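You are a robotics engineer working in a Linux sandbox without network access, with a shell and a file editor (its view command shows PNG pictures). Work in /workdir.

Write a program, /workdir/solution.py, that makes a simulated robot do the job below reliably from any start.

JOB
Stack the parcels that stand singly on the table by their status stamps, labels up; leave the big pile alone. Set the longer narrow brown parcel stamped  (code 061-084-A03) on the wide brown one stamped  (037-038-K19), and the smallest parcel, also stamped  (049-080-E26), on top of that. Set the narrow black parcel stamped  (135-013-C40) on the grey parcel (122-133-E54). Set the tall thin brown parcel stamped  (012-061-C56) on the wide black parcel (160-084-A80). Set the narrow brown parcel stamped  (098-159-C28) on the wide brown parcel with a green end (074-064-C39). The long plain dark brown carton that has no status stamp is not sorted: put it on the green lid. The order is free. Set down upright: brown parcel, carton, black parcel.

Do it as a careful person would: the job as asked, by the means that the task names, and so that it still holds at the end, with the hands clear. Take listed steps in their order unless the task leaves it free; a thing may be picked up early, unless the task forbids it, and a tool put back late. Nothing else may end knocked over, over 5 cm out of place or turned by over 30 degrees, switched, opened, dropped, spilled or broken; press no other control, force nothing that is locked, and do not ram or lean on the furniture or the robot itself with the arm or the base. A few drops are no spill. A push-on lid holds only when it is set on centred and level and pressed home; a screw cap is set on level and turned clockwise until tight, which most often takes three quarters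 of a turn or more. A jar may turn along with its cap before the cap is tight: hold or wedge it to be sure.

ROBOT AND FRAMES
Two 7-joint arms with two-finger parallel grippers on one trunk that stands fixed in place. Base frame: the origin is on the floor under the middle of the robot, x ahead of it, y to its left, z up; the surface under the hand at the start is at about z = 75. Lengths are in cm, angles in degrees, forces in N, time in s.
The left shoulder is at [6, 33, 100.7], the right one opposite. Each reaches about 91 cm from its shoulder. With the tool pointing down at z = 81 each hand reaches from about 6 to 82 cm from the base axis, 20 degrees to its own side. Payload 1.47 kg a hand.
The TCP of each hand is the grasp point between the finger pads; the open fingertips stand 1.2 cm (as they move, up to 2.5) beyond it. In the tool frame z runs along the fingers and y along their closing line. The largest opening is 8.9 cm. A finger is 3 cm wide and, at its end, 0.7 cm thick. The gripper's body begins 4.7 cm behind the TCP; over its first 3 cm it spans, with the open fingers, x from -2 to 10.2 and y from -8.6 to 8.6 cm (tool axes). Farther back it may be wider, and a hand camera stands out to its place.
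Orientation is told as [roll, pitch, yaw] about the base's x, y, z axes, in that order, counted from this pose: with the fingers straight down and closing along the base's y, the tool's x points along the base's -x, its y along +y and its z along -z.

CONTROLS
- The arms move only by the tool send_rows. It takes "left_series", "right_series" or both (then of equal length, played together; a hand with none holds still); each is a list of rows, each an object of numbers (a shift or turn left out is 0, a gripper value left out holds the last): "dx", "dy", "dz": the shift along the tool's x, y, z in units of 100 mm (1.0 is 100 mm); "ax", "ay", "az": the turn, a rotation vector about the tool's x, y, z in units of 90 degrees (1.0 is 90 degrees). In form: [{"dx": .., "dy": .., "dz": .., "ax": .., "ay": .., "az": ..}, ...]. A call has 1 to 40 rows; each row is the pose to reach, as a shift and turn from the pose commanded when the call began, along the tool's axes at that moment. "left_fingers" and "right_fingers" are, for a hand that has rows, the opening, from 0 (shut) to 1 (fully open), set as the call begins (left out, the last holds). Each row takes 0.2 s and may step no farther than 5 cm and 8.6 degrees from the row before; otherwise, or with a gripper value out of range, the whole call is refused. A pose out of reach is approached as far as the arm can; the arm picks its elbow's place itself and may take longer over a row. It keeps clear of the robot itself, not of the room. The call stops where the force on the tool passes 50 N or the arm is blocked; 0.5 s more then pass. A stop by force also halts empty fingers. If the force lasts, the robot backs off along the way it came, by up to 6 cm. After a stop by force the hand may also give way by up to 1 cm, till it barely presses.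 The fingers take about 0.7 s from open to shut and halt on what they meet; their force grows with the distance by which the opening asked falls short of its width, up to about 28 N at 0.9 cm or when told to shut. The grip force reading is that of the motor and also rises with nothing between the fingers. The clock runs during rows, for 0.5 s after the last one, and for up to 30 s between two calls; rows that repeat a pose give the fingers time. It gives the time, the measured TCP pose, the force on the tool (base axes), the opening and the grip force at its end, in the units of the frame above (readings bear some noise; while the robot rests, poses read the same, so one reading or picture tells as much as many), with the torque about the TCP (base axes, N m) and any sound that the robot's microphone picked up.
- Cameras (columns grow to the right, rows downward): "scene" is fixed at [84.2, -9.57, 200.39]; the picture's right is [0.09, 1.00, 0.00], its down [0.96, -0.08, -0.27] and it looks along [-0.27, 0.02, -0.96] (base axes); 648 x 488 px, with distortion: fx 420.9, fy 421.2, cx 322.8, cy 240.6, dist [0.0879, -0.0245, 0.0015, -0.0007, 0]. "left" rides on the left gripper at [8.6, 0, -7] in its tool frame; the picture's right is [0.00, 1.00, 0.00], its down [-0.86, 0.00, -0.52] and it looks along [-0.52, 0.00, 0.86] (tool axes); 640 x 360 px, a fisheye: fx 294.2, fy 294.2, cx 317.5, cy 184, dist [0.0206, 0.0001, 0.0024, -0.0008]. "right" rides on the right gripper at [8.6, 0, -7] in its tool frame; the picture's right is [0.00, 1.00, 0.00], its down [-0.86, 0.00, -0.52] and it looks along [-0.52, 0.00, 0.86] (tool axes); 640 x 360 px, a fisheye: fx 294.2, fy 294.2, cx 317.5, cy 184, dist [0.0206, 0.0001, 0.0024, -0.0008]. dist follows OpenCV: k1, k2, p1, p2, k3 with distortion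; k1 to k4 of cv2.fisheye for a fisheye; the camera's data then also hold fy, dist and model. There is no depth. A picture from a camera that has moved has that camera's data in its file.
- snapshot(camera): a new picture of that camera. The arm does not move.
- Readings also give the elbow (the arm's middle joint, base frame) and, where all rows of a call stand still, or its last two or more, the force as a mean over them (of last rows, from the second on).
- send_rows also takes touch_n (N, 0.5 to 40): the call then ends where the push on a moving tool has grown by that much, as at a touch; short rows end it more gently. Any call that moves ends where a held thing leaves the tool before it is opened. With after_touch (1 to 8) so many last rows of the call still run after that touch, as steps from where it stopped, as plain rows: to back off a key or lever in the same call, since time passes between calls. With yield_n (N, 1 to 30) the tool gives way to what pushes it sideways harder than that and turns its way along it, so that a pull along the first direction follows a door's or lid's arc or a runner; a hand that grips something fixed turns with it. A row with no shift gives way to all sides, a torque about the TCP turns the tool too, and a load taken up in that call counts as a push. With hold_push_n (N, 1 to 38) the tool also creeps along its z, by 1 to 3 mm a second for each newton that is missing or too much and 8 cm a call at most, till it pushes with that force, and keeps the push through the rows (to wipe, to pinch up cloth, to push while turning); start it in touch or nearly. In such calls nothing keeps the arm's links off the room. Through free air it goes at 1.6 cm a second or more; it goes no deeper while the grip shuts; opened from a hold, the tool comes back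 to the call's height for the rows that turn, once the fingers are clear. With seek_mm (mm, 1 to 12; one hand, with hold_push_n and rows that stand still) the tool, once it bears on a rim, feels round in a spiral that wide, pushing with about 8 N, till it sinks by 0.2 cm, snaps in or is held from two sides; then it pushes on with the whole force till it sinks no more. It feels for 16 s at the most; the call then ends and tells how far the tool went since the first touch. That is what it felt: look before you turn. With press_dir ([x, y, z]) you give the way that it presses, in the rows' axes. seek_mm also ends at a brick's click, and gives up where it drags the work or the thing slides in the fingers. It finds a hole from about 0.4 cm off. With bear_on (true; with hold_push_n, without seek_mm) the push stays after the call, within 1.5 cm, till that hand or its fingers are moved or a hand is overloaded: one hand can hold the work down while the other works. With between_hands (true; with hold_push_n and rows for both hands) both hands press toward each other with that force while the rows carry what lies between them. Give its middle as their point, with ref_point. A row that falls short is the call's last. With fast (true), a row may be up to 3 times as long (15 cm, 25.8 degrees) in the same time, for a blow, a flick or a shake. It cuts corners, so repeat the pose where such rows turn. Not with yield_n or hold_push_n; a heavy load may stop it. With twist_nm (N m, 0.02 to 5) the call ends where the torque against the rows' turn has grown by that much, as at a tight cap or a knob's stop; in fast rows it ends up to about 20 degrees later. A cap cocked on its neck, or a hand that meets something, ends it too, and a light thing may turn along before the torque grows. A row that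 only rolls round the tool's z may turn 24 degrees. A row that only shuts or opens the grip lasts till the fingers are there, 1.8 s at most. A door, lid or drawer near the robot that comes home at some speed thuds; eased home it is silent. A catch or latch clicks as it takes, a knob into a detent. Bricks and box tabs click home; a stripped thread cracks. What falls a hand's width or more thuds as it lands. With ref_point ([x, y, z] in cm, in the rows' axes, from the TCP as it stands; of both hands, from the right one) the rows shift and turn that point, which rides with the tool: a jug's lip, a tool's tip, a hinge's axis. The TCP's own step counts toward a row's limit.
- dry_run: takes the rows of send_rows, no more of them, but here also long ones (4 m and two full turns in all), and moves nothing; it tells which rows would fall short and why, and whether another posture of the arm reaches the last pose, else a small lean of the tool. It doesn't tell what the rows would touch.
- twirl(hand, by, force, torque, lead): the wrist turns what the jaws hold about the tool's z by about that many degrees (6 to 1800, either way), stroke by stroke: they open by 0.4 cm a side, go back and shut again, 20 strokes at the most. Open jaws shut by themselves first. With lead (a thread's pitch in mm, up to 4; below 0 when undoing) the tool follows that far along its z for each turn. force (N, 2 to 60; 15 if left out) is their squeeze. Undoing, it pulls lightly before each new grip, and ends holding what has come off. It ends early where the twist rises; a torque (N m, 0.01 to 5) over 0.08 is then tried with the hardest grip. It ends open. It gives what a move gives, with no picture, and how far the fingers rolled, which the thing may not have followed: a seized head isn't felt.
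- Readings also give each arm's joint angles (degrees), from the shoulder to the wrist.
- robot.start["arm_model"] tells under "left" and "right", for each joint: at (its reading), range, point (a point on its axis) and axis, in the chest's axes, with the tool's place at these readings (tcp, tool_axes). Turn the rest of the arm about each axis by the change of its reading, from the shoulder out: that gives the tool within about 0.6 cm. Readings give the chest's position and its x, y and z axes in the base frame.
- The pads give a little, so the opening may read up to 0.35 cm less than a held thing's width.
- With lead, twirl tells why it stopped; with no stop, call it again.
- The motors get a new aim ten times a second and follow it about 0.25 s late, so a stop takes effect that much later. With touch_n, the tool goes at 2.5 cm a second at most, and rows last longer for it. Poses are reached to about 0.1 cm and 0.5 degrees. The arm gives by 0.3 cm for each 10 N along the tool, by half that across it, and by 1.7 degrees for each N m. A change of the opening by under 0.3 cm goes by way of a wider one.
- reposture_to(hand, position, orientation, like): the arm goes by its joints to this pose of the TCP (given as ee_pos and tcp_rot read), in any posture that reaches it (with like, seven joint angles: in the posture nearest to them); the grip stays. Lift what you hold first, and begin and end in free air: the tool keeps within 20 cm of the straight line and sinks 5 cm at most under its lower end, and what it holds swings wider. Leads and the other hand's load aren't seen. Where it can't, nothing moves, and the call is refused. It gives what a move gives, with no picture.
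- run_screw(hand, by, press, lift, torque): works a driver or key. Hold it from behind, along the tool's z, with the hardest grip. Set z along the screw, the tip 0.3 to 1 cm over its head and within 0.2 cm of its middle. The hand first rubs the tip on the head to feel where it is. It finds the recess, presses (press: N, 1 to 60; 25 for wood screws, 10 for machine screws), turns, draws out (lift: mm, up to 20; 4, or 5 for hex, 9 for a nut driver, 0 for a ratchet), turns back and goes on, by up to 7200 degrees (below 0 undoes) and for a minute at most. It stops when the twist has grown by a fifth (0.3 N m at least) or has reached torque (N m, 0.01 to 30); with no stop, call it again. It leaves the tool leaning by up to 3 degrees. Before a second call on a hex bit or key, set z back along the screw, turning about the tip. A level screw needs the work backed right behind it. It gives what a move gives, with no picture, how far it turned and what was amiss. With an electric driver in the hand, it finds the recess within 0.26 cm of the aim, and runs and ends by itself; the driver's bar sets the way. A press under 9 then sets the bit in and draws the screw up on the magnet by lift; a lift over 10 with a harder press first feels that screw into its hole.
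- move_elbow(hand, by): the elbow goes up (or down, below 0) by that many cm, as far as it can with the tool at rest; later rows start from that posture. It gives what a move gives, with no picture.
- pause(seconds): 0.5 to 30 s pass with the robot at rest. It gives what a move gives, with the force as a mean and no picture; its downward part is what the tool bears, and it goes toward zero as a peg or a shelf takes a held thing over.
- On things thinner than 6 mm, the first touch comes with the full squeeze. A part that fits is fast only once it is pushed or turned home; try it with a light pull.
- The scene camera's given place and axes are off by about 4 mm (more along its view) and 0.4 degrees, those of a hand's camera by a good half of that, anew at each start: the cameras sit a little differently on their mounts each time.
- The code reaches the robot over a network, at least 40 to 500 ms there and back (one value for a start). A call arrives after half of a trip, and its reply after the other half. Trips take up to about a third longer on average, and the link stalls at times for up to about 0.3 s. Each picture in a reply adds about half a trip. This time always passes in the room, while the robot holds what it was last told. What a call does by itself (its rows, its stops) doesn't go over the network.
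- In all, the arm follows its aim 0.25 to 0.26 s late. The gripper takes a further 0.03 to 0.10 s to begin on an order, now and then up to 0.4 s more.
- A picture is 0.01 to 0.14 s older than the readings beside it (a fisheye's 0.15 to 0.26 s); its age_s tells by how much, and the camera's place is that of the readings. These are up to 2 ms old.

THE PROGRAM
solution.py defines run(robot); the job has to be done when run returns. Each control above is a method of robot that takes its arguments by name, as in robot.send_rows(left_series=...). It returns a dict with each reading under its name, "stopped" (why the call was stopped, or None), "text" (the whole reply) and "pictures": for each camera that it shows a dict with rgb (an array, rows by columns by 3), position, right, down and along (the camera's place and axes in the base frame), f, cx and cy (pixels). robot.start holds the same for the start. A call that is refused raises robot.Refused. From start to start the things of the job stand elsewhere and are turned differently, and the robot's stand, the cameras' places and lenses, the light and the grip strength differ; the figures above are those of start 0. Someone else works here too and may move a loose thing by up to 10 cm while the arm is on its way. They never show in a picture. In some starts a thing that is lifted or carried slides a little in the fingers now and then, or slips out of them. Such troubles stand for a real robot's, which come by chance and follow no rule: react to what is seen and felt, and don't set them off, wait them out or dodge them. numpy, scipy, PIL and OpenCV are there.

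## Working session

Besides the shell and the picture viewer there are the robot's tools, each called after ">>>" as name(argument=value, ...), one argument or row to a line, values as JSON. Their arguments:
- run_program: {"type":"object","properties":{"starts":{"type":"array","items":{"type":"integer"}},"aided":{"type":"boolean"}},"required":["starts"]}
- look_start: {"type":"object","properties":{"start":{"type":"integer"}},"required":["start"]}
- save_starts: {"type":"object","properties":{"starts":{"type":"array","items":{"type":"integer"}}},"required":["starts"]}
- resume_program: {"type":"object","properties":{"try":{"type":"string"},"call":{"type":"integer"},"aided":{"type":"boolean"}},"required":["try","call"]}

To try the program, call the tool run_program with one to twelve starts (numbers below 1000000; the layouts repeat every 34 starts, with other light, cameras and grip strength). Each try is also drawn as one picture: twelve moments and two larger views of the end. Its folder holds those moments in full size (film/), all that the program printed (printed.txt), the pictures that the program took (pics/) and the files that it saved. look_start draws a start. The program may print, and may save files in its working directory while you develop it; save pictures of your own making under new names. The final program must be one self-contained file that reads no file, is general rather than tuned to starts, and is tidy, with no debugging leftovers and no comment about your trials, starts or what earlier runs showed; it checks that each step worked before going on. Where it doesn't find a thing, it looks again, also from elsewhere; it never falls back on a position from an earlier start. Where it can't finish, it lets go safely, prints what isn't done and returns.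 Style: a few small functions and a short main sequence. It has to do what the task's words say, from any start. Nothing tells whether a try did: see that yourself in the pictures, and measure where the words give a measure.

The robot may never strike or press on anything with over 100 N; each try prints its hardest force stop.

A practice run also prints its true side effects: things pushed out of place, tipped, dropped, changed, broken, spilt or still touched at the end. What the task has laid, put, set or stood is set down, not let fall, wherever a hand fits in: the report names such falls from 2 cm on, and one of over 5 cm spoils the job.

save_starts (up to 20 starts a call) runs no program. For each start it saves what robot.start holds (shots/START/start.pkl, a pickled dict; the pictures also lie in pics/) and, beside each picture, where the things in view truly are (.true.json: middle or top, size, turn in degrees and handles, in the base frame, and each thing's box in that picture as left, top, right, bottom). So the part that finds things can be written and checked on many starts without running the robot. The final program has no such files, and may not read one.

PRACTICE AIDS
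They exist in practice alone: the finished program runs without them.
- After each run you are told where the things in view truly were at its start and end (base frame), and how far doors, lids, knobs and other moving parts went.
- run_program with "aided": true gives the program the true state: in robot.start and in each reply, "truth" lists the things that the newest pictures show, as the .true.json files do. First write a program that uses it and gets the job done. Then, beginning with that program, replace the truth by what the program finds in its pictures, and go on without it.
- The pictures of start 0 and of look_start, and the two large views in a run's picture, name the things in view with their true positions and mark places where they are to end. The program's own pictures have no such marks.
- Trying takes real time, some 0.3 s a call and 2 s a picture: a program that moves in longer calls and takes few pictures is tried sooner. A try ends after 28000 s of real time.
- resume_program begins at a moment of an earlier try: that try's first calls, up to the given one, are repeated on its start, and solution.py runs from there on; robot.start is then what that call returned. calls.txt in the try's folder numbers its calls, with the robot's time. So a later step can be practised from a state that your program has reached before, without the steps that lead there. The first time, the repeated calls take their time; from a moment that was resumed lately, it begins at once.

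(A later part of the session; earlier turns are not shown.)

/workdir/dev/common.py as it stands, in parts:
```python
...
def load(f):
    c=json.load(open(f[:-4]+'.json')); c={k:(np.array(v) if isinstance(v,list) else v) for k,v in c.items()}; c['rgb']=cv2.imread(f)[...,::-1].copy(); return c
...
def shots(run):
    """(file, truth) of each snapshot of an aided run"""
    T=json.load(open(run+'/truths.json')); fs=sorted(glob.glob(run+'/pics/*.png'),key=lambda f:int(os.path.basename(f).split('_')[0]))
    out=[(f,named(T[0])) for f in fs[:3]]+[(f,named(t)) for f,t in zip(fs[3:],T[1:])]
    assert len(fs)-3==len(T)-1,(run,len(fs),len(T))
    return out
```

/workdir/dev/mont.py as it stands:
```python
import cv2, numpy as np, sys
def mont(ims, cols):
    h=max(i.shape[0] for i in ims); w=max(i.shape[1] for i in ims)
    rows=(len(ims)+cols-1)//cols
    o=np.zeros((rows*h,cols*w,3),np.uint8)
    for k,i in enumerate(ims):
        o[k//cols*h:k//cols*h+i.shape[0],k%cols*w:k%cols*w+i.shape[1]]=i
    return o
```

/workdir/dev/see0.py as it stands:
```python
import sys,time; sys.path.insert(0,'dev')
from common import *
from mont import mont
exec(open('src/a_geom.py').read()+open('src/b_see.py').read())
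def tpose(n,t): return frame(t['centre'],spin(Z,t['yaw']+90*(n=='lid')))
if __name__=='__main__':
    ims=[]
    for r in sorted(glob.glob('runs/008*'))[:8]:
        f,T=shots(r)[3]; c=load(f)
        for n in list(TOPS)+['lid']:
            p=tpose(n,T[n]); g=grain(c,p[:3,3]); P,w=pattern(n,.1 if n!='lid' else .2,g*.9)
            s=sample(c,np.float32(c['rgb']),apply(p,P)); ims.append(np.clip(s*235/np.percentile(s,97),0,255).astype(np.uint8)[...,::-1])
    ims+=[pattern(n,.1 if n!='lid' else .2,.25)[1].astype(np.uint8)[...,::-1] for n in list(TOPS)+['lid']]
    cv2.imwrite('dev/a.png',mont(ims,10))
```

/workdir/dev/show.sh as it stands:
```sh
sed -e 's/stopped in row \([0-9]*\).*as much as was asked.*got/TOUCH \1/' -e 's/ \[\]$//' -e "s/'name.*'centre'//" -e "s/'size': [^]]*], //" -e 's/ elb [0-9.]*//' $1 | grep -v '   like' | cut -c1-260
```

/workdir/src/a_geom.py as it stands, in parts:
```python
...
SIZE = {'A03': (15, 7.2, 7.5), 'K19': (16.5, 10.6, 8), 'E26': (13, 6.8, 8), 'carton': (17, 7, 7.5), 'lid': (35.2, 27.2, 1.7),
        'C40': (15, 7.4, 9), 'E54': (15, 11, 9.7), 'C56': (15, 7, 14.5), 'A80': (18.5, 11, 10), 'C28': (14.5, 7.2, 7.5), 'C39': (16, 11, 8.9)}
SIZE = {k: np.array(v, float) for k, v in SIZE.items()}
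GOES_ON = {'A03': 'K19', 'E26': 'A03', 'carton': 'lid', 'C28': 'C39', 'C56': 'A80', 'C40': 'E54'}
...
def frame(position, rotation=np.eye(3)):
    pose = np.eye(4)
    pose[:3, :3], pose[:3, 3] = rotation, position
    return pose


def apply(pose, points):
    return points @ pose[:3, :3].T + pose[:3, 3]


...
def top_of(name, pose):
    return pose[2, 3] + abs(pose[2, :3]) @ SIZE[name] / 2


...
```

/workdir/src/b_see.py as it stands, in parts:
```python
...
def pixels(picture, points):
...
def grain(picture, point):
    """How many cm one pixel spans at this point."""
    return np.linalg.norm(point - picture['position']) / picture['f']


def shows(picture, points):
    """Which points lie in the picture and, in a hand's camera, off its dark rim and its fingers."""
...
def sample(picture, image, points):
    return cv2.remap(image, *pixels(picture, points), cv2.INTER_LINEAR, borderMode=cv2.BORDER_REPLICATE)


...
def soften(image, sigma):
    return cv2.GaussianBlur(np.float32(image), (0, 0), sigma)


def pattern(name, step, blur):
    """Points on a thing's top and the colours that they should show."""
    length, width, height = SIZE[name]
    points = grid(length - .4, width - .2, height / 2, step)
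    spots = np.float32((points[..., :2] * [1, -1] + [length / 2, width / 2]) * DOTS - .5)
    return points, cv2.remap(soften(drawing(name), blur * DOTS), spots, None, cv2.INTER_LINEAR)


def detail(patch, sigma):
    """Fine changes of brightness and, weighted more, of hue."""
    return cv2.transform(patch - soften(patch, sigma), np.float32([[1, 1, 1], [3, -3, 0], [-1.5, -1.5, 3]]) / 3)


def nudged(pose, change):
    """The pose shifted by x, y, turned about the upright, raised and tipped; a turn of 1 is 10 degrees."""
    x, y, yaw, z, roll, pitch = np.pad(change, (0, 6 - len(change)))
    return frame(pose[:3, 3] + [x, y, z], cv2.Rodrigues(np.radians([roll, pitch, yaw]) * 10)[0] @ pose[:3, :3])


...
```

```bash
cd /workdir; cat dev/see9.py; cat dev/see1.py; ls runs/008_start34 runs/008_start34/pics | head -60; bash dev/show.sh runs/008_start34/log.txt | head -50; cat runs/008_start34/calls.txt | head -30
```

```text
from see0 import *
cv2.setNumThreads(1)
rng=np.random.default_rng(0); out=[]
for r in sorted(glob.glob('runs/00[78]*'))[int(sys.argv[1])::2]:
    for f,T in shots(r):
        if 'scene' in f: continue
        c=load(f)
        for n in TOPS:
            if n not in T or T[n]['tilt']>1: continue
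            t=T[n]; p=tpose(n,t); top=p[:3,3]+SIZE[n]*Z/2; d=c['position']-top
            if any(o is not t and np.hypot(*(np.array(o['centre'][:2])-t['centre'][:2]))<11 and o['foot_top_z'][0]>t['foot_top_z'][0]+3 for o in T.values()): continue
            if d[2]<1 or np.linalg.norm(d)>70 or (np.linalg.norm(d)>26 and rng.random()>.2): continue
            q0=nudged(p,rng.normal(size=3)*[.5,.5,.2]); l,q=fit_top(c,n,q0,3,.25)
            if l==0: continue
            P,w=pattern(n,.3,.3); vis=shows(c,apply(p,P))[w[...,1]>175].mean()
            l6,q6=fit_top(c,n,q,6,.25) if np.linalg.norm(d)<26 else (0,q)
            out.append((f,n,d,vis,l,np.linalg.inv(p)@q,l6,np.linalg.inv(p)@q6,c['along']))
pickle.dump(out,open('/tmp/h%s.pkl'%sys.argv[1],'wb'))
from see0 import *
cv2.setNumThreads(1)
data=[(r[-2:],load(shots(r)[3][0]),shots(r)[3][1]) for r in sorted(glob.glob('runs/00[78]*'))]
for tag,c,T in data[int(sys.argv[1])::2]:
    t0=time.time(); out=[]
    for n in list(TOPS)+['lid']:
        p=tpose(n,T[n]); R=search_top(c,n,(60,-5),70,TABLE)
        ok=lambda q:np.linalg.norm((p-q)[:3,3])<2.5 and (abs if n=='lid' else float)(p[:3,0]@q[:3,0])>.98
        g=max([l for l,q in R if ok(q)],default=0); b,q=max([(l,q) for l,q in R if not ok(q)],default=(0,p),key=lambda x:x[0])
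        who=[m for m in T if np.linalg.norm(T[m]['centre'][:2]-q[:2,3])<7]
        out.append('%s#%s %2.0f/%2.0f%-3s'%(n,([k for k,(l,q) in enumerate(R) if ok(q)]+['-'])[0],100*g,100*b,who[0][:3] if who else '?'))
    print(tag,' '.join(out),'%.0fs'%(time.time()-t0),flush=True)
runs/008_start34:
calls.txt
film
film.png
log.txt
pics
printed.txt
solution.py
truths.json

runs/008_start34/pics:
000_left.json
000_left.png
000_right.json
000_right.png
000_scene.json
000_scene.png
004_scene.json
004_scene.png
008_right.json
008_right.png
011_right.json
011_right.png
016_right.json
016_right.png
019_right.json
019_right.png
024_right.json
024_right.png
029_right.json
029_right.png
033_right.json
033_right.png
038_right.json
038_right.png
041_right.json
041_right.png
046_right.json
046_right.png
052_right.json
052_right.png
055_right.json
055_right.png
060_right.json
060_right.png
063_right.json
063_right.png
068_right.json
068_right.png
073_right.json
073_right.png
077_right.json
077_right.png
082_right.json
082_right.png
084_right.json
084_right.png
089_right.json
089_right.png
095_left.json
swing t4 l [17.37, 57.47, 115.67] err 0.05 0.3 F [0.5, -0.4, 0.5] [0.01, 0.01, -0.01] gap 8.86 0.1 q [-66, -37, 1, 118, 1, 99, -1] 
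swing t8 r [17.37, -57.49, 115.7] err 0.05 0.1 F [-0.2, -0.5, -0.7] [-0.02, -0.06, -0.03] gap 8.88 0.0 q [-66, -36, 1, 118, 0, 99, -1] 
PLAN A03 K19 right cost 4.6 lean 33 [0.  0.  1.5]
swing t12 r [48.66, -14.67, 112.0] err 0.07 0.1 F [0.3, 0.4, 0.7] [0.0, 0.01, -0.03] gap 8.88 0.0 q [54, -28, -22, 128, -29, 50, 35] 
follow t15 r [48.4, -14.77, 91.08] err 0.27 0.1 F [0.3, 0.2, -0.1] [-0.02, 0.01, 0.01] gap 8.88 0.0 q [40, -11, -20, 150, -48, 12, 54] 
dry every row is in reach
follow t18 r [48.76, -14.66, 86.04] err 0.19 0.0 F [0.3, -0.5, -0.1] [0.0, -0.02, 0.01] gap 8.88 0.1 q [34, 0, -18, 146, -73, 3, 78] 
follow t22 r [48.71, -14.56, 80.33] err 0.20 0.1 F [-0.1, -0.1, 0.1] [-0.02, 0.03, 0.01] gap 8.88 0.0 q [30, 12, -13, 136, -117, 2, 124] 
fingers t23 r [48.67, -14.56, 80.36] err 0.00 0.0 F [-0.16, -0.18, 0.23] [0.0, -0.04, 0.01] gap 7.21 27.6 q [29, 12, -12, 136, -119, 2, 127] 
follow t25 r [48.57, -14.71, 85.78] err 0.04 0.3 F [0.6, 0.2, -1.8] [0.05, 0.0, 0.02] gap 7.21 27.9 q [38, 0, -22, 146, -74, 3, 78] 
  inhand lifted [-0.18 -0.06  0.13] tilt 1 [80.3, 88.0]
follow t31 r [80.07, -1.49, 93.85] err 0.09 0.2 F [0.8, 0.8, -1.3] [0.04, 0.03, 0.02] gap 7.21 27.7 q [10, 54, 21, 56, -5, 41, -22] 
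  inhand carried [-0.06  0.04  1.4 ] tilt 5 [86.5, 95.3]
follow t36 r [79.98, -1.61, 90.17] err 3.37 0.1 F [-0.2, 0.8, -0.5] [-0.04, 0.05, -0.03] gap 7.21 27.7 q [9, 56, 21, 59, -5, 37, -23] TOUCH 23
fingers t38 r [79.98, -1.61, 90.17] err 0.00 0.0 F [0.05, 0.19, -0.2] [0.0, 0.0, 0.01] gap 8.83 0.0 q [9, 56, 21, 59, -5, 37, -23] 
follow t41 r [79.9, -1.7, 98.3] err 0.14 0.0 F [1.1, 0.3, 1.1] [-0.01, 0.01, 0.02] gap 8.83 0.0 q [10, 53, 21, 51, -5, 48, -22] 
  RESULT A03 [ 0.   -0.1  -0.05] {: [80.0, -1.6, 86.7], 'yaw': -137.0, 'tilt': 0, 'foot_top_z': [83.0, 90.5]}
PLAN E26 A03 right cost 3.9 lean 33 [0.  0.  2.7]
follow t44 r [76.05, -3.04, 112.1] err 0.13 0.0 F [0.1, -0.6, -0.4] [0.02, 0.0, 0.01] gap 8.83 0.1 q [10, 43, 21, 44, -4, 63, -20] 
swing t46 r [35.87, 11.26, 111.94] err 0.08 0.3 F [-0.1, -0.7, -0.1] [0.04, -0.01, 0.02] gap 8.83 0.0 q [26, -14, 25, 118, 19, 44, -24] 
follow t49 r [35.81, 11.36, 92.87] err 0.20 0.3 F [0.1, -0.1, -0.3] [-0.01, -0.02, -0.01] gap 8.83 0.1 q [30, 0, 27, 137, 25, 12, -32] 
dry every row is in reach
follow t52 r [35.93, 11.33, 86.48] err 0.05 0.2 F [-0.2, 0.5, 0.9] [0.0, -0.01, 0.01] gap 8.83 0.1 q [30, 10, 29, 139, 29, -1, -38] 
follow t56 r [35.91, 11.36, 81.61] err 0.11 0.3 F [-0.7, 0.5, 0.5] [0.0, -0.02, 0.0] gap 8.83 0.0 q [26, 20, 34, 139, 28, -10, -41] 
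fingers t58 r [35.92, 11.35, 81.63] err 0.00 0.0 F [-0.05, 0.0, 0.33] [0.1, 0.07, 0.08] gap 6.79 28.4 q [26, 20, 34, 139, 29, -10, -41] 
follow t60 r [35.98, 11.3, 95.27] err 0.11 0.3 F [-0.5, -0.1, -1.7] [0.01, -0.03, 0.01] gap 6.79 28.2 q [26, -3, 30, 136, 25, 16, -31] 
  inhand lifted [-0.03  0.07 -0.03] tilt 1 [88.5, 96.7]
follow t67 r [79.57, -1.84, 102.65] err 0.12 0.3 F [0.5, 0.2, -1.7] [0.02, -0.03, 0.02] gap 6.79 27.8 q [13, 51, 16, 45, 0, 54, -23] 
  inhand carried [0.05 0.01 0.55] tilt 2 [95.1, 103.7]
follow t74 r [79.76, -1.61, 97.96] err 2.32 0.2 F [-0.4, 0.4, 0.0] [-0.08, 0.07, -0.02] gap 6.79 28.4 q [13, 52, 16, 52, 0, 47, -24] TOUCH 29
fingers t76 r [79.84, -1.61, 97.93] err 0.00 0.0 F [-0.03, -0.13, -0.07] [0.03, 0.0, 0.03] gap 8.9 0.0 q [13, 52, 16, 52, 0, 47, -24] 
follow t78 r [78.61, -2.04, 105.22] err 0.10 0.1 F [0.1, -0.8, 0.1] [0.0, 0.02, 0.01] gap 8.9 0.0 q [13, 49, 16, 45, 0, 57, -23] 
  RESULT E26 [-0.2   0.    0.05] {: [79.8, -1.6, 94.5], 'yaw': -137.0, 'tilt': 0, 'foot_top_z': [90.5, 98.5]}
PLAN carton lid right cost 3.0 lean 24 [0. 0. 1.]
follow t81 r [76.08, -2.99, 111.93] err 0.14 0.1 F [-0.8, -0.5, 0.2] [0.0, -0.01, -0.01] gap 8.9 0.1 q [13, 43, 16, 44, 1, 64, -21] 
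swing t85 r [28.24, -36.45, 112.03] err 0.08 0.2 F [0.4, 0.1, 0.4] [0.0, -0.01, 0.01] gap 8.9 0.0 q [-31, -31, 21, 117, -1, 113, 148] 
follow t88 r [28.45, -36.38, 90.7] err 0.16 0.3 F [0.2, 0.2, 0.3] [-0.02, -0.04, -0.01] gap 8.9 0.1 q [-30, -28, 27, 150, 2, 78, 154] 
dry every row is in reach
follow t90 r [28.1, -36.4, 86.02] err 0.21 0.2 F [0.2, 0.3, 0.2] [0.02, 0.0, 0.03] gap 8.9 0.0 q [-30, -23, 29, 155, 2, 68, 156] 
follow t95 r [28.42, -36.42, 79.49] err 0.20 0.4 F [-0.3, -0.4, -0.2] [-0.02, 0.02, -0.01] gap 8.9 0.0 q [-33, -10, 32, 158, -3, 53, 162] 
fingers t97 r [28.5, -36.43, 79.61] err 0.00 0.0 F [-0.24, 0.18, 2.61] [0.07, -0.21, -0.08] gap 7.09 26.9 q [-33, -11, 32, 158, -2, 54, 162] 
follow t99 r [28.26, -36.25, 92.13] err 0.17 0.1 F [0.0, 0.4, -1.9] [0.02, 0.03, -0.01] gap 6.83 26.6 q [-30, -29, 26, 148, 2, 80, 154] 
  inhand lifted [ 0.26 -0.03  0.58] tilt 2 [86.7, 94.6]
follow t107 r [79.51, -32.8, 86.69] err 0.21 0.4 F [0.5, 0.2, -1.9] [0.02, -0.01, -0.02] gap 6.83 26.3 q [-29, 52, 44, 77, -51, 44, 32] 
  inhand carried [0.19 0.02 0.54] tilt 1 [81.3, 89.1]
follow t114 r [79.59, -32.64, 82.07] err 2.22 0.4 F [-0.2, -0.9, -2.1] [-0.02, 0.0, -0.02] gap 6.83 27.0 q [-27, 56, 40, 78, -53, 39, 34] TOUCH 28
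fingers t116 r [79.59, -32.64, 82.08] err 0.00 0.0 F [0.17, 0.02, -0.41] [-0.02, 0.02, -0.01] gap 8.88 0.0 q [-27, 56, 40, 78, -53, 39, 34] 
follow t118 r [79.48, -32.67, 90.9] err 0.12 0.3 F [0.8, 0.2, 0.6] [0.0, 0.01, 0.02] gap 8.88 0.1 q [-28, 49, 44, 76, -46, 47, 29] 
  RESULT carton [0.2 0.  0. ] {: [79.8, -32.7, 80.4], 'yaw': 175.0, 'tilt': 0, 'foot_top_z': [76.7, 84.2]}
PLAN C28 C39 right cost 1.6 lean 33 [0.  0.  1.5]
1 3.7 s reposture_to
2 7.5 s reposture_to
3 7.8 s snapshot
4 12.0 s reposture_to
5 14.6 s send_rows
6 14.9 s snapshot
7 15.8 s dry_run
8 17.5 s send_rows
9 17.8 s snapshot
10 21.6 s send_rows
11 23.4 s send_rows
12 25.3 s send_rows
13 25.6 s snapshot
14 30.6 s send_rows
15 30.9 s snapshot
16 36.5 s send_rows
17 38.4 s send_rows
18 40.7 s send_rows
19 41.0 s snapshot
20 43.8 s send_rows
21 46.3 s reposture_to
22 48.8 s send_rows
23 49.1 s snapshot
24 50.4 s dry_run
25 52.1 s send_rows
26 52.4 s snapshot
27 55.8 s send_rows
28 57.8 s send_rows
29 60.4 s send_rows
30 60.7 s snapshot
```

View /workdir/start0/pics/000_scene.png

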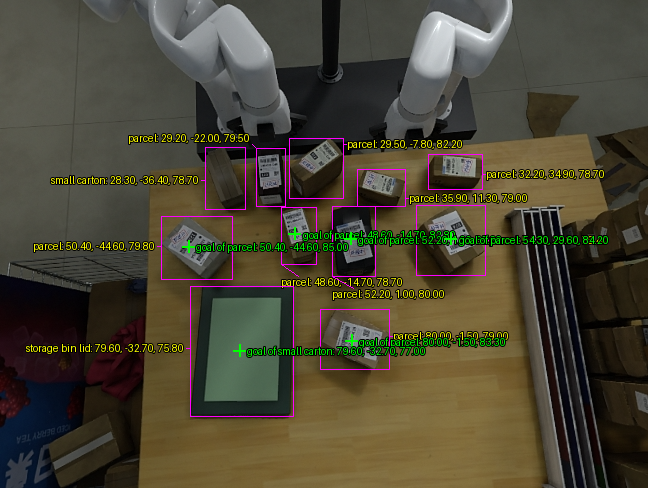

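```bash
cd /workdir; cat > dev/near.py <<'EOF'
from see0 import *
cv2.setNumThreads(1)
def tool_of(c):
    R=np.c_[-.856*c['down']-.517*c['along'],c['right'],-.517*c['down']+.856*c['along']]
    return frame(c['position']-R@[8.6,0,-7],R)
if __name__=='__main__':
    out=[]
    for r in sorted(glob.glob('runs/00[78]*')):
        for f,T in shots(r)[3:]:
            if 'scene' in f: continue
            c=load(f); tool=tool_of(c)
            for n in GOES_ON:
                if n not in T: continue
                p=tpose(n,T[n]); rel=(np.linalg.inv(p)@tool)[:3,3]; h=rel[2]-SIZE[n][2]/2
                if abs(rel[0])<6 and abs(rel[1])<2 and -4<h<11.5:
                    kind='hand' if h<1 else 'last' if 3<h<4.2 else 'after' if 5.3<h<6.6 else 'first' if h>7 else None
                    if kind and (T[n]['tilt']<1 or kind=='hand'): out.append((kind,f,n,p,T[n]['tilt'],c['position'][2]-top_of(n,p)))
    pickle.dump(out,open('dev/near.pkl','wb'))
    import collections; print(collections.Counter((k,n=='carton') for k,f,n,*_ in out))
    for kind in ('first','last','after','hand'): print(kind,np.percentile([x[5] for x in out if x[0]==kind],[0,10,50,90,100]).round(1))
EOF
python dev/near.py
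cat > dev/near2.py <<'EOF'
from near import *
D=pickle.load(open('dev/near.pkl','rb'))
S=[x for x in D if x[0]=='last'][::4][:24]
ims=[]
for k,f,n,p,tilt,h in S:
    c=load(f); im=c['rgb'][...,::-1].copy()
    L,W,H=SIZE[n]/2
    ring=np.array([(x,y,H) for x in np.linspace(-L,L,30) for y in(-W,W)]+[(x,y,H) for y in np.linspace(-W,W,14) for x in(-L,L)])
    u,v=pixels(c,apply(p,ring))
    for a,b in zip(u,v): cv2.circle(im,(int(a),int(b)),2,(0,255,0),-1)
    ims.append(cv2.resize(im,None,fx=.6,fy=.6,interpolation=cv2.INTER_AREA))
cv2.imwrite('dev/a.png',mont(ims,4))
EOF
python dev/near2.py
```

```text
Counter({('hand', False): 324, ('first', False): 156, ('last', False): 120, ('after', False): 107, ('hand', True): 75, ('first', True): 28, ('last', True): 27, ('after', True): 23})
first [11.4 12.9 18.1 20.2 22. ]
last [ 6.7  8.7 12.1 14.4 14.8]
after [ 9.3 11.3 14.9 17.  17.4]
hand [ 0.4  1.9  5.7  9.3 10.5]
```

View /workdir/dev/a.png

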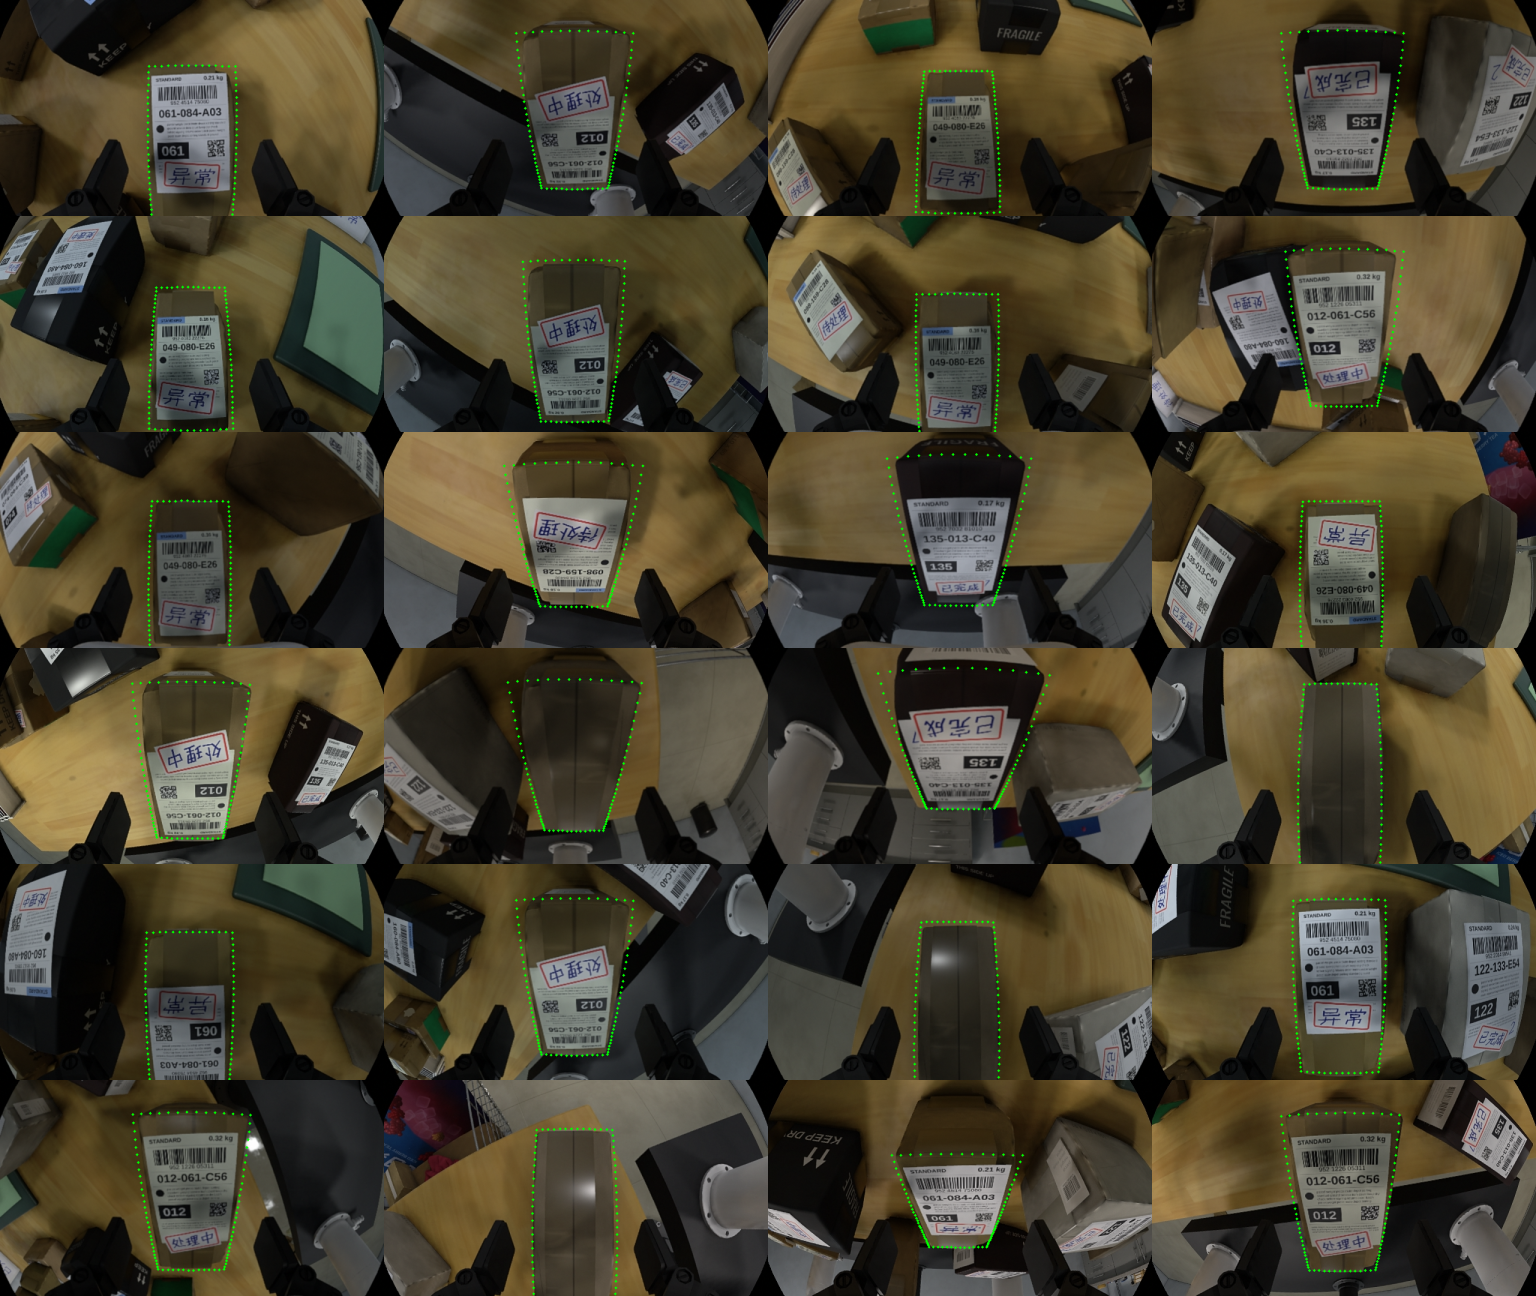

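```bash
cd /workdir; cat > dev/near3.py <<'EOF'
from near import *
D=pickle.load(open('dev/near.pkl','rb'))
np.set_printoptions(precision=2,suppress=True,linewidth=170)
def fit(picture, name, pose, freedoms=3, blurs=(.5,.15), share=.5):
    span, scale = grain(picture, pose[:3, 3]), 3 if name == 'lid' else 1
    for blur in blurs:
        blur=max(blur,.7*span)*scale
        points, wanted = pattern(name, 1.2 * blur, np.hypot(blur, .6 * span))
        image, bright = soften(picture['rgb'], blur / span), wanted[..., 1] > 175
        inside = shows(picture, apply(pose, points))
        near = inside & (soften(bright, .5 * scale / blur) > .1)
        if inside[bright].mean() < share:
            return 0, pose
        def excess(change):
            seen = sample(picture, image, apply(nudged(pose, change), points))
            return seen * (wanted[bright & inside].mean(0) / (seen[bright & inside].mean(0) + 1)) - wanted
        def misfit(change):
            error = detail(excess(change), 3.5)[near]
            return (error / np.sqrt(1 + (error / 25) ** 2)).ravel()
        change = np.zeros(freedoms)
        for _ in range(8):
            now = misfit(change)
            slopes = [(misfit(change + tick) - now) / (blur / 4) for tick in blur / 4 * np.eye(freedoms)]
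            step=np.linalg.lstsq(np.transpose(slopes), now, rcond=None)[0]
            change -= step/max(1,np.linalg.norm(step)/.7)
        seen, pose = wanted + excess(change), nudged(pose, change)
    marks, wanted_marks = detail(seen, 3.5)[near].ravel(), detail(wanted, 3.5)[near].ravel()
    colours = np.mean(1 / (1 + ((seen - wanted)[inside] ** 2).mean(-1) / 30 ** 2))
    return (np.corrcoef(marks, wanted_marks)[0, 1] + colours) / 2, pose
e=lambda q:np.r_[q[:3,3],Rotation.from_matrix(q[:3,:3]).as_rotvec(degrees=True)]
if __name__=='__main__':
  V=[(3,(.5,.15)),(3,(.7,.3)),(3,(.9,.5,.25)),(4,(.7,.3)),(4,(.5,.2)),(3,(.8,.4))][int(sys.argv[1])::2]
  for kind in ('first','last','after'):
    S=[x for x in D if x[0]==kind and x[2]!='carton']; C=[load(x[1]) for x in S]
    for fr,bl in V:
        rng=np.random.default_rng(1); L=[];E=[]; t0=time.time()
        for (k,f,n,p,tilt,h),c in zip(S,C):
            l,q=fit(c,n,nudged(p,rng.normal(size=3)*[.5,.5,.2]),fr,bl); L.append(l); E.append(e(np.linalg.inv(p)@q)[[0,1,2,5]])
        E=abs(np.array(E))
        print(kind,fr,bl,'L',np.percentile(L,[0,2,10,50]),'e50',np.percentile(E,50,axis=0),'e90',np.percentile(E,90,axis=0),'max',E.max(0),'%.2fs'%((time.time()-t0)/len(S)),flush=True)
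EOF
export OMP_NUM_THREADS=1; (python dev/near3.py 0 > /tmp/o0 & python dev/near3.py 1 > /tmp/o1; wait); sort -s -k1,1 /tmp/o0 /tmp/o1
```

```text
after 3 (0.5, 0.15) L [0.09 0.14 0.53 0.76] e50 [0.18 0.11 0.   0.64] e90 [0.42 0.27 0.   2.19] max [ 0.97  1.66  0.   17.68] 0.05s
after 3 (0.9, 0.5, 0.25) L [0.19 0.22 0.68 0.8 ] e50 [0.18 0.11 0.   0.64] e90 [0.43 0.3  0.   1.61] max [ 2.91  1.92  0.   40.75] 0.06s
after 4 (0.5, 0.2) L [0.12 0.17 0.57 0.8 ] e50 [0.2  0.12 0.29 0.53] e90 [0.84 0.28 1.03 2.14] max [ 3.24  2.52  6.94 22.97] 0.05s
after 3 (0.7, 0.3) L [0.11 0.21 0.69 0.8 ] e50 [0.18 0.11 0.   0.59] e90 [0.41 0.29 0.   1.44] max [ 1.14  2.51  0.   25.27] 0.04s
after 4 (0.7, 0.3) L [0.2  0.23 0.51 0.81] e50 [0.21 0.11 0.31 0.57] e90 [0.66 0.33 1.35 1.77] max [ 4.5   1.24 10.2  26.64] 0.05s
after 3 (0.8, 0.4) L [0.18 0.27 0.7  0.8 ] e50 [0.2  0.11 0.   0.63] e90 [0.46 0.31 0.   1.86] max [ 1.67  1.22  0.   27.54] 0.05s
first 3 (0.5, 0.15) L [-0.03  0.05  0.19  0.81] e50 [0.17 0.11 0.   0.52] e90 [0.47 0.36 0.   3.56] max [ 1.51  4.86  0.   16.2 ] 0.04s
first 3 (0.9, 0.5, 0.25) L [-0.05 -0.01  0.27  0.84] e50 [0.17 0.11 0.   0.49] e90 [0.45 0.46 0.   4.7 ] max [ 2.62  6.54  0.   55.79] 0.05s
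first 4 (0.5, 0.2) L [-0.05  0.04  0.24  0.83] e50 [0.22 0.12 0.3  0.46] e90 [0.88 0.37 2.34 4.32] max [ 3.97  4.69  9.23 13.58] 0.04s
first 3 (0.7, 0.3) L [-0.02  0.06  0.27  0.84] e50 [0.17 0.11 0.   0.5 ] e90 [0.57 0.43 0.   2.1 ] max [ 1.74  5.71  0.   33.  ] 0.04s
first 4 (0.7, 0.3) L [-0.09  0.03  0.32  0.84] e50 [0.21 0.11 0.3  0.51] e90 [1.01 0.42 3.44 4.21] max [ 3.14  5.03 10.96 25.19] 0.04s
first 3 (0.8, 0.4) L [-0.    0.06  0.32  0.84] e50 [0.17 0.12 0.   0.55] e90 [0.45 0.35 0.   2.1 ] max [ 2.04  6.1   0.   27.8 ] 0.05s
last 3 (0.5, 0.15) L [0.23 0.33 0.53 0.7 ] e50 [0.18 0.11 0.   0.72] e90 [0.39 0.27 0.   1.95] max [ 1.58  1.24  0.   14.5 ] 0.06s
last 3 (0.9, 0.5, 0.25) L [0.32 0.36 0.61 0.74] e50 [0.18 0.09 0.   0.69] e90 [0.4  0.27 0.   1.64] max [ 2.78  1.32  0.   17.91] 0.09s
last 4 (0.5, 0.2) L [0.28 0.33 0.45 0.73] e50 [0.22 0.1  0.27 0.69] e90 [0.93 0.29 1.03 3.11] max [ 2.26  1.74  3.75 18.37] 0.06s
last 3 (0.7, 0.3) L [0.36 0.56 0.63 0.74] e50 [0.17 0.1  0.   0.76] e90 [0.39 0.24 0.   1.48] max [0.95 0.47 0.   4.84] 0.05s
last 4 (0.7, 0.3) L [0.31 0.38 0.49 0.74] e50 [0.22 0.11 0.34 0.86] e90 [0.92 0.36 1.8  2.66] max [ 3.15  0.94  3.92 11.23] 0.06s
last 3 (0.8, 0.4) L [0.29 0.53 0.63 0.74] e50 [0.18 0.1  0.   0.63] e90 [0.4  0.24 0.   1.94] max [0.97 0.67 0.   7.12] 0.06s
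```

```bash
cd /workdir; cat > dev/near4.py <<'EOF'
from near3 import *
def uncovered(f,n,p):
    return not(n=='A03' and any(x[1]==f and x[2]=='E26' for x in D))
ims=[]
for n in ['A03','E26','C28','C56','C40']:
    S=[x for x in D if x[0] in('last','after') and x[2]==n and uncovered(*x[1:4])]
    R=[]
    for k,f,n,p,tilt,h in S:
        c=load(f); l,q=fit(c,n,p,3,(.7,.3)); P,w=pattern(n,.06,.05)
        s=sample(c,np.float32(c['rgb']),apply(q,P)); b=w[...,1]>175
        s*=w[b].mean(0)/s[b].mean(0); R.append((l,s,h))
    R.sort(key=lambda x:x[0])
    row=[w,np.median([r[1] for r in R],0)]+[r[1] for r in R[:3]]+[R[len(R)//2][1]]
    txt=['','']+['%.2f h%.0f'%(r[0],r[2]) for r in R[:3]+[R[len(R)//2]]]
    for im,t in zip(row,txt):
        im=np.ascontiguousarray(np.clip(im,0,255).astype(np.uint8)[...,::-1]); cv2.putText(im,t,(2,12),0,.45,(0,255,0),1); ims.append(im)
cv2.imwrite('dev/a.png',mont(ims,6))
EOF
python dev/near4.py
```

```text
(no output)
```

View /workdir/dev/a.png

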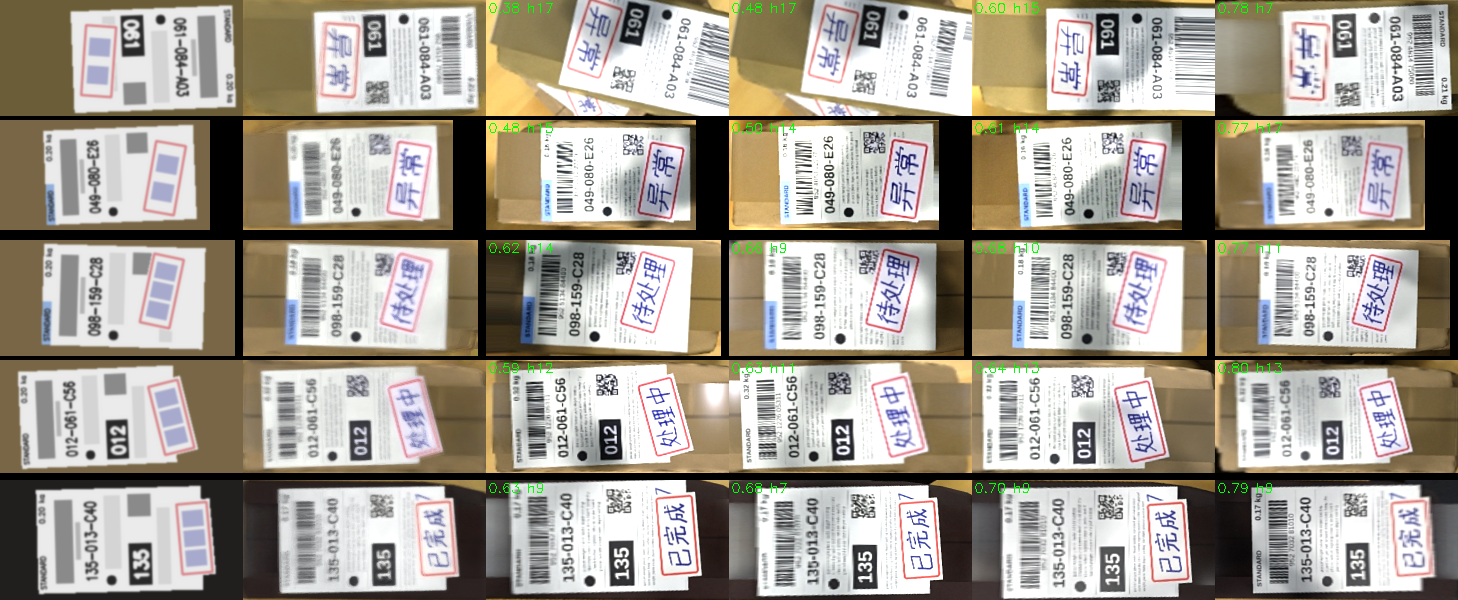

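```bash
cd /workdir; cat > dev/near5.py <<'EOF'
from near import *
D=pickle.load(open('dev/near.pkl','rb'))
np.set_printoptions(precision=2,suppress=True,linewidth=170)
def fit(picture, name, pose, shade=1.5, blurs=(.7,.3), share=.5):
    span, scale = grain(picture, pose[:3, 3]), 3 if name == 'lid' else 1
    for blur in blurs:
        blur=max(blur,.7*span)*scale
        points, wanted = pattern(name, 1.2 * blur, np.hypot(blur, .6 * span))
        image, bright = soften(picture['rgb'], blur / span), wanted[..., 1] > 175
        inside = shows(picture, apply(pose, points))
        near = inside & (soften(bright, .5 * scale / blur) > .1)
        if inside[bright].mean() < share:
            return 0, pose
        paper=(bright&inside)
        def excess(change):
            seen = sample(picture, image, apply(nudged(pose, change), points))
            seen = seen * (wanted[paper].mean(0) / (seen[paper].mean(0) + 1))
            if shade:
                s=shade*scale/blur/1.2
                seen*=((soften(wanted[...,1]*paper,s)+2)/(soften(seen[...,1]*paper,s)+2))[...,None]
            return seen - wanted
        def misfit(change):
            error = detail(excess(change), 3.5)[near]
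            return (error / np.sqrt(1 + (error / 25) ** 2)).ravel()
        change = np.zeros(3)
        for _ in range(8):
            now = misfit(change)
            slopes = [(misfit(change + tick) - now) / (blur / 4) for tick in blur / 4 * np.eye(3)]
            step=np.linalg.lstsq(np.transpose(slopes), now, rcond=None)[0]
            change -= step/max(1,np.linalg.norm(step)/.7)
        seen, pose = wanted + excess(change), nudged(pose, change)
    marks, wanted_marks = detail(seen, 3.5)[near].ravel(), detail(wanted, 3.5)[near].ravel()
    colours = np.mean(1 / (1 + ((seen - wanted)[inside] ** 2).mean(-1) / 30 ** 2))
    return (np.corrcoef(marks, wanted_marks)[0, 1] + colours) / 2, pose
e=lambda q:np.r_[q[:3,3],Rotation.from_matrix(q[:3,:3]).as_rotvec(degrees=True)]
cov={x[1] for x in D if x[2]=='E26'}
if __name__=='__main__':
  V=[(0,(.7,.3)),(1,(.7,.3)),(1.5,(.7,.3)),(2.5,(.7,.3)),(1.5,(.6,.35)),(1.5,(.5,.25))][int(sys.argv[1])::2]
  for kind in ('first','last','after'):
    S=[x for x in D if x[0]==kind and x[2]!='carton' and not(x[2]=='A03' and x[1] in cov)]; C=[load(x[1]) for x in S]
    for sh,bl in V:
        rng=np.random.default_rng(1); L=[];E=[];W=[]; t0=time.time()
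        for (k,f,n,p,tilt,h),c in zip(S,C):
            l,q=fit(c,n,nudged(p,rng.normal(size=3)*[.3,.3,.1]),sh,bl); L.append(l); E.append(e(np.linalg.inv(p)@q)[[0,1,5]])
            l,q=fit(c,n,nudged(p,rng.normal(size=3)*[2,2,.5]),sh,bl); d=e(np.linalg.inv(p)@q)
            if np.hypot(d[0],d[1])>1 or abs(d[5])>6: W.append(l)
        E=abs(np.array(E))
        print(kind,sh,bl,'L',np.percentile(L,[0,2,5,10,50]),'wrong',np.percentile(W,[50,90,100]),len(W),'e90',np.percentile(E,90,axis=0),'max',E.max(0),[S[i][1][5:] for i in np.argsort(L)[:2]] if sh==1 else '',flush=True)
EOF
export OMP_NUM_THREADS=1; (python dev/near5.py 0 > /tmp/o0 & python dev/near5.py 1 > /tmp/o1; wait); sort -s -k1,2 /tmp/o0 /tmp/o1
```

```text
after 0 (0.7, 0.3) L [0.42 0.64 0.71 0.72 0.81] wrong [0.24 0.5  0.71] 38 e90 [0.37 0.24 1.16] max [ 0.48  0.66 12.25] 
after 1 (0.7, 0.3) L [0.75 0.77 0.8  0.82 0.87] wrong [0.24 0.43 0.65] 36 e90 [0.38 0.24 1.12] max [0.48 0.42 2.17] ['007_start9/pics/185_right.png', '007_start9/pics/162_right.png']
after 1.5 (0.7, 0.3) L [0.72 0.76 0.77 0.8  0.86] wrong [0.21 0.42 0.62] 38 e90 [0.38 0.24 1.13] max [0.48 0.42 2.22] 
after 1.5 (0.6, 0.35) L [0.75 0.77 0.78 0.8  0.86] wrong [0.26 0.46 0.61] 45 e90 [0.37 0.24 1.05] max [0.48 0.43 2.27] 
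after 1.5 (0.5, 0.25) L [0.72 0.75 0.77 0.79 0.85] wrong [0.23 0.36 0.69] 64 e90 [0.37 0.24 1.02] max [0.5  0.42 2.6 ] 
after 2.5 (0.7, 0.3) L [0.64 0.7  0.74 0.77 0.83] wrong [0.25 0.47 0.62] 39 e90 [0.37 0.24 1.11] max [0.48 0.42 5.22] 
first 0 (0.7, 0.3) L [-0.02  0.06  0.73  0.77  0.85] wrong [0.21 0.4  0.63] 56 e90 [0.37 0.26 1.07] max [ 1.04  0.84 14.04] 
first 1 (0.7, 0.3) L [0.04 0.13 0.79 0.84 0.89] wrong [0.25 0.4  0.75] 60 e90 [0.38 0.27 1.06] max [ 1.01  1.13 20.9 ] ['007_start3/pics/053_right.png', '007_start3/pics/051_right.png']
first 1.5 (0.7, 0.3) L [0.01 0.13 0.78 0.82 0.88] wrong [0.25 0.39 0.46] 59 e90 [0.37 0.27 1.07] max [ 1.06  1.13 18.8 ] 
first 1.5 (0.6, 0.35) L [0.02 0.14 0.79 0.83 0.88] wrong [0.25 0.48 0.69] 70 e90 [0.37 0.24 1.07] max [ 0.87  1.06 13.31] 
first 1.5 (0.5, 0.25) L [0.07 0.16 0.77 0.82 0.87] wrong [0.19 0.39 0.62] 84 e90 [0.38 0.26 1.08] max [ 0.73  0.58 10.05] 
first 2.5 (0.7, 0.3) L [-0.02  0.07  0.77  0.8   0.87] wrong [0.22 0.41 0.56] 57 e90 [0.37 0.27 1.09] max [ 1.21  1.13 16.56] 
last 0 (0.7, 0.3) L [0.38 0.55 0.61 0.63 0.74] wrong [0.24 0.42 0.64] 48 e90 [0.39 0.23 1.55] max [0.91 0.42 2.69] 
last 1 (0.7, 0.3) L [0.65 0.69 0.72 0.76 0.83] wrong [0.26 0.43 0.57] 52 e90 [0.36 0.22 1.22] max [0.86 0.41 2.31] ['007_start13/pics/091_left.png', '008_start42/pics/151_right.png']
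last 1.5 (0.7, 0.3) L [0.58 0.68 0.7  0.72 0.81] wrong [0.24 0.42 0.5 ] 49 e90 [0.36 0.22 1.26] max [0.87 0.42 2.97] 
last 1.5 (0.6, 0.35) L [0.67 0.7  0.72 0.74 0.81] wrong [0.28 0.47 0.64] 61 e90 [0.36 0.23 1.38] max [0.9  0.42 2.08] 
last 1.5 (0.5, 0.25) L [0.54 0.66 0.69 0.72 0.8 ] wrong [0.23 0.44 0.57] 76 e90 [0.37 0.23 1.23] max [0.87 0.42 2.44] 
last 2.5 (0.7, 0.3) L [0.41 0.64 0.66 0.69 0.78] wrong [0.24 0.41 0.47] 51 e90 [0.38 0.23 1.4 ] max [0.89 0.42 3.38] 
```

```bash
cd /workdir; cat > dev/near6.py <<'EOF'
from near import *
ims=[]
for f in ['runs/007_start3/pics/051_right.png','runs/007_start3/pics/053_right.png','runs/007_start13/pics/091_left.png','runs/008_start42/pics/151_right.png']:
    ims.append(cv2.imread(f))
    r=f.split('/pics')[0]
    for g,T in shots(r):
        if g==f: print(f,{n:(t['centre'],t['tilt']) for n,t in T.items() if n in GOES_ON})
cv2.imwrite('dev/a.png',mont(ims,2))
EOF
python dev/near6.py
```

```text
runs/007_start3/pics/051_right.png {'A03': ([84.0, -0.4, 86.7], 0), 'E26': ([37.1, 12.7, 79.0], 0), 'carton': ([30.6, -41.1, 78.7], 0), 'C40': ([30.3, -19.9, 79.5], 0), 'C56': ([36.4, -4.2, 82.2], 0), 'C28': ([38.6, 35.7, 78.7], 0)}
runs/007_start3/pics/053_right.png {'A03': ([84.0, -0.4, 86.7], 0), 'E26': ([37.1, 12.7, 79.0], 0), 'carton': ([30.6, -41.1, 78.7], 0), 'C40': ([30.3, -19.9, 79.5], 0), 'C56': ([36.4, -4.2, 82.2], 0), 'C28': ([38.6, 35.7, 78.7], 0)}
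runs/007_start13/pics/091_left.png {'A03': ([89.7, 3.3, 86.7], 0), 'E26': ([65.1, -9.9, 79.0], 0), 'carton': ([33.0, -39.8, 78.7], 0), 'C40': ([37.0, -15.6, 79.5], 0), 'C56': ([39.7, 0.9, 82.2], 0), 'C28': ([37.0, 31.4, 78.7], 0)}
runs/008_start42/pics/151_right.png {'A03': ([77.8, -5.2, 86.7], 0), 'E26': ([77.6, -4.9, 94.5], 0), 'carton': ([86.1, -43.6, 80.4], 0), 'C40': ([37.9, -25.0, 79.5], 0), 'C56': ([58.0, 1.5, 92.2], 0), 'C28': ([68.3, 25.2, 87.6], 0)}
```

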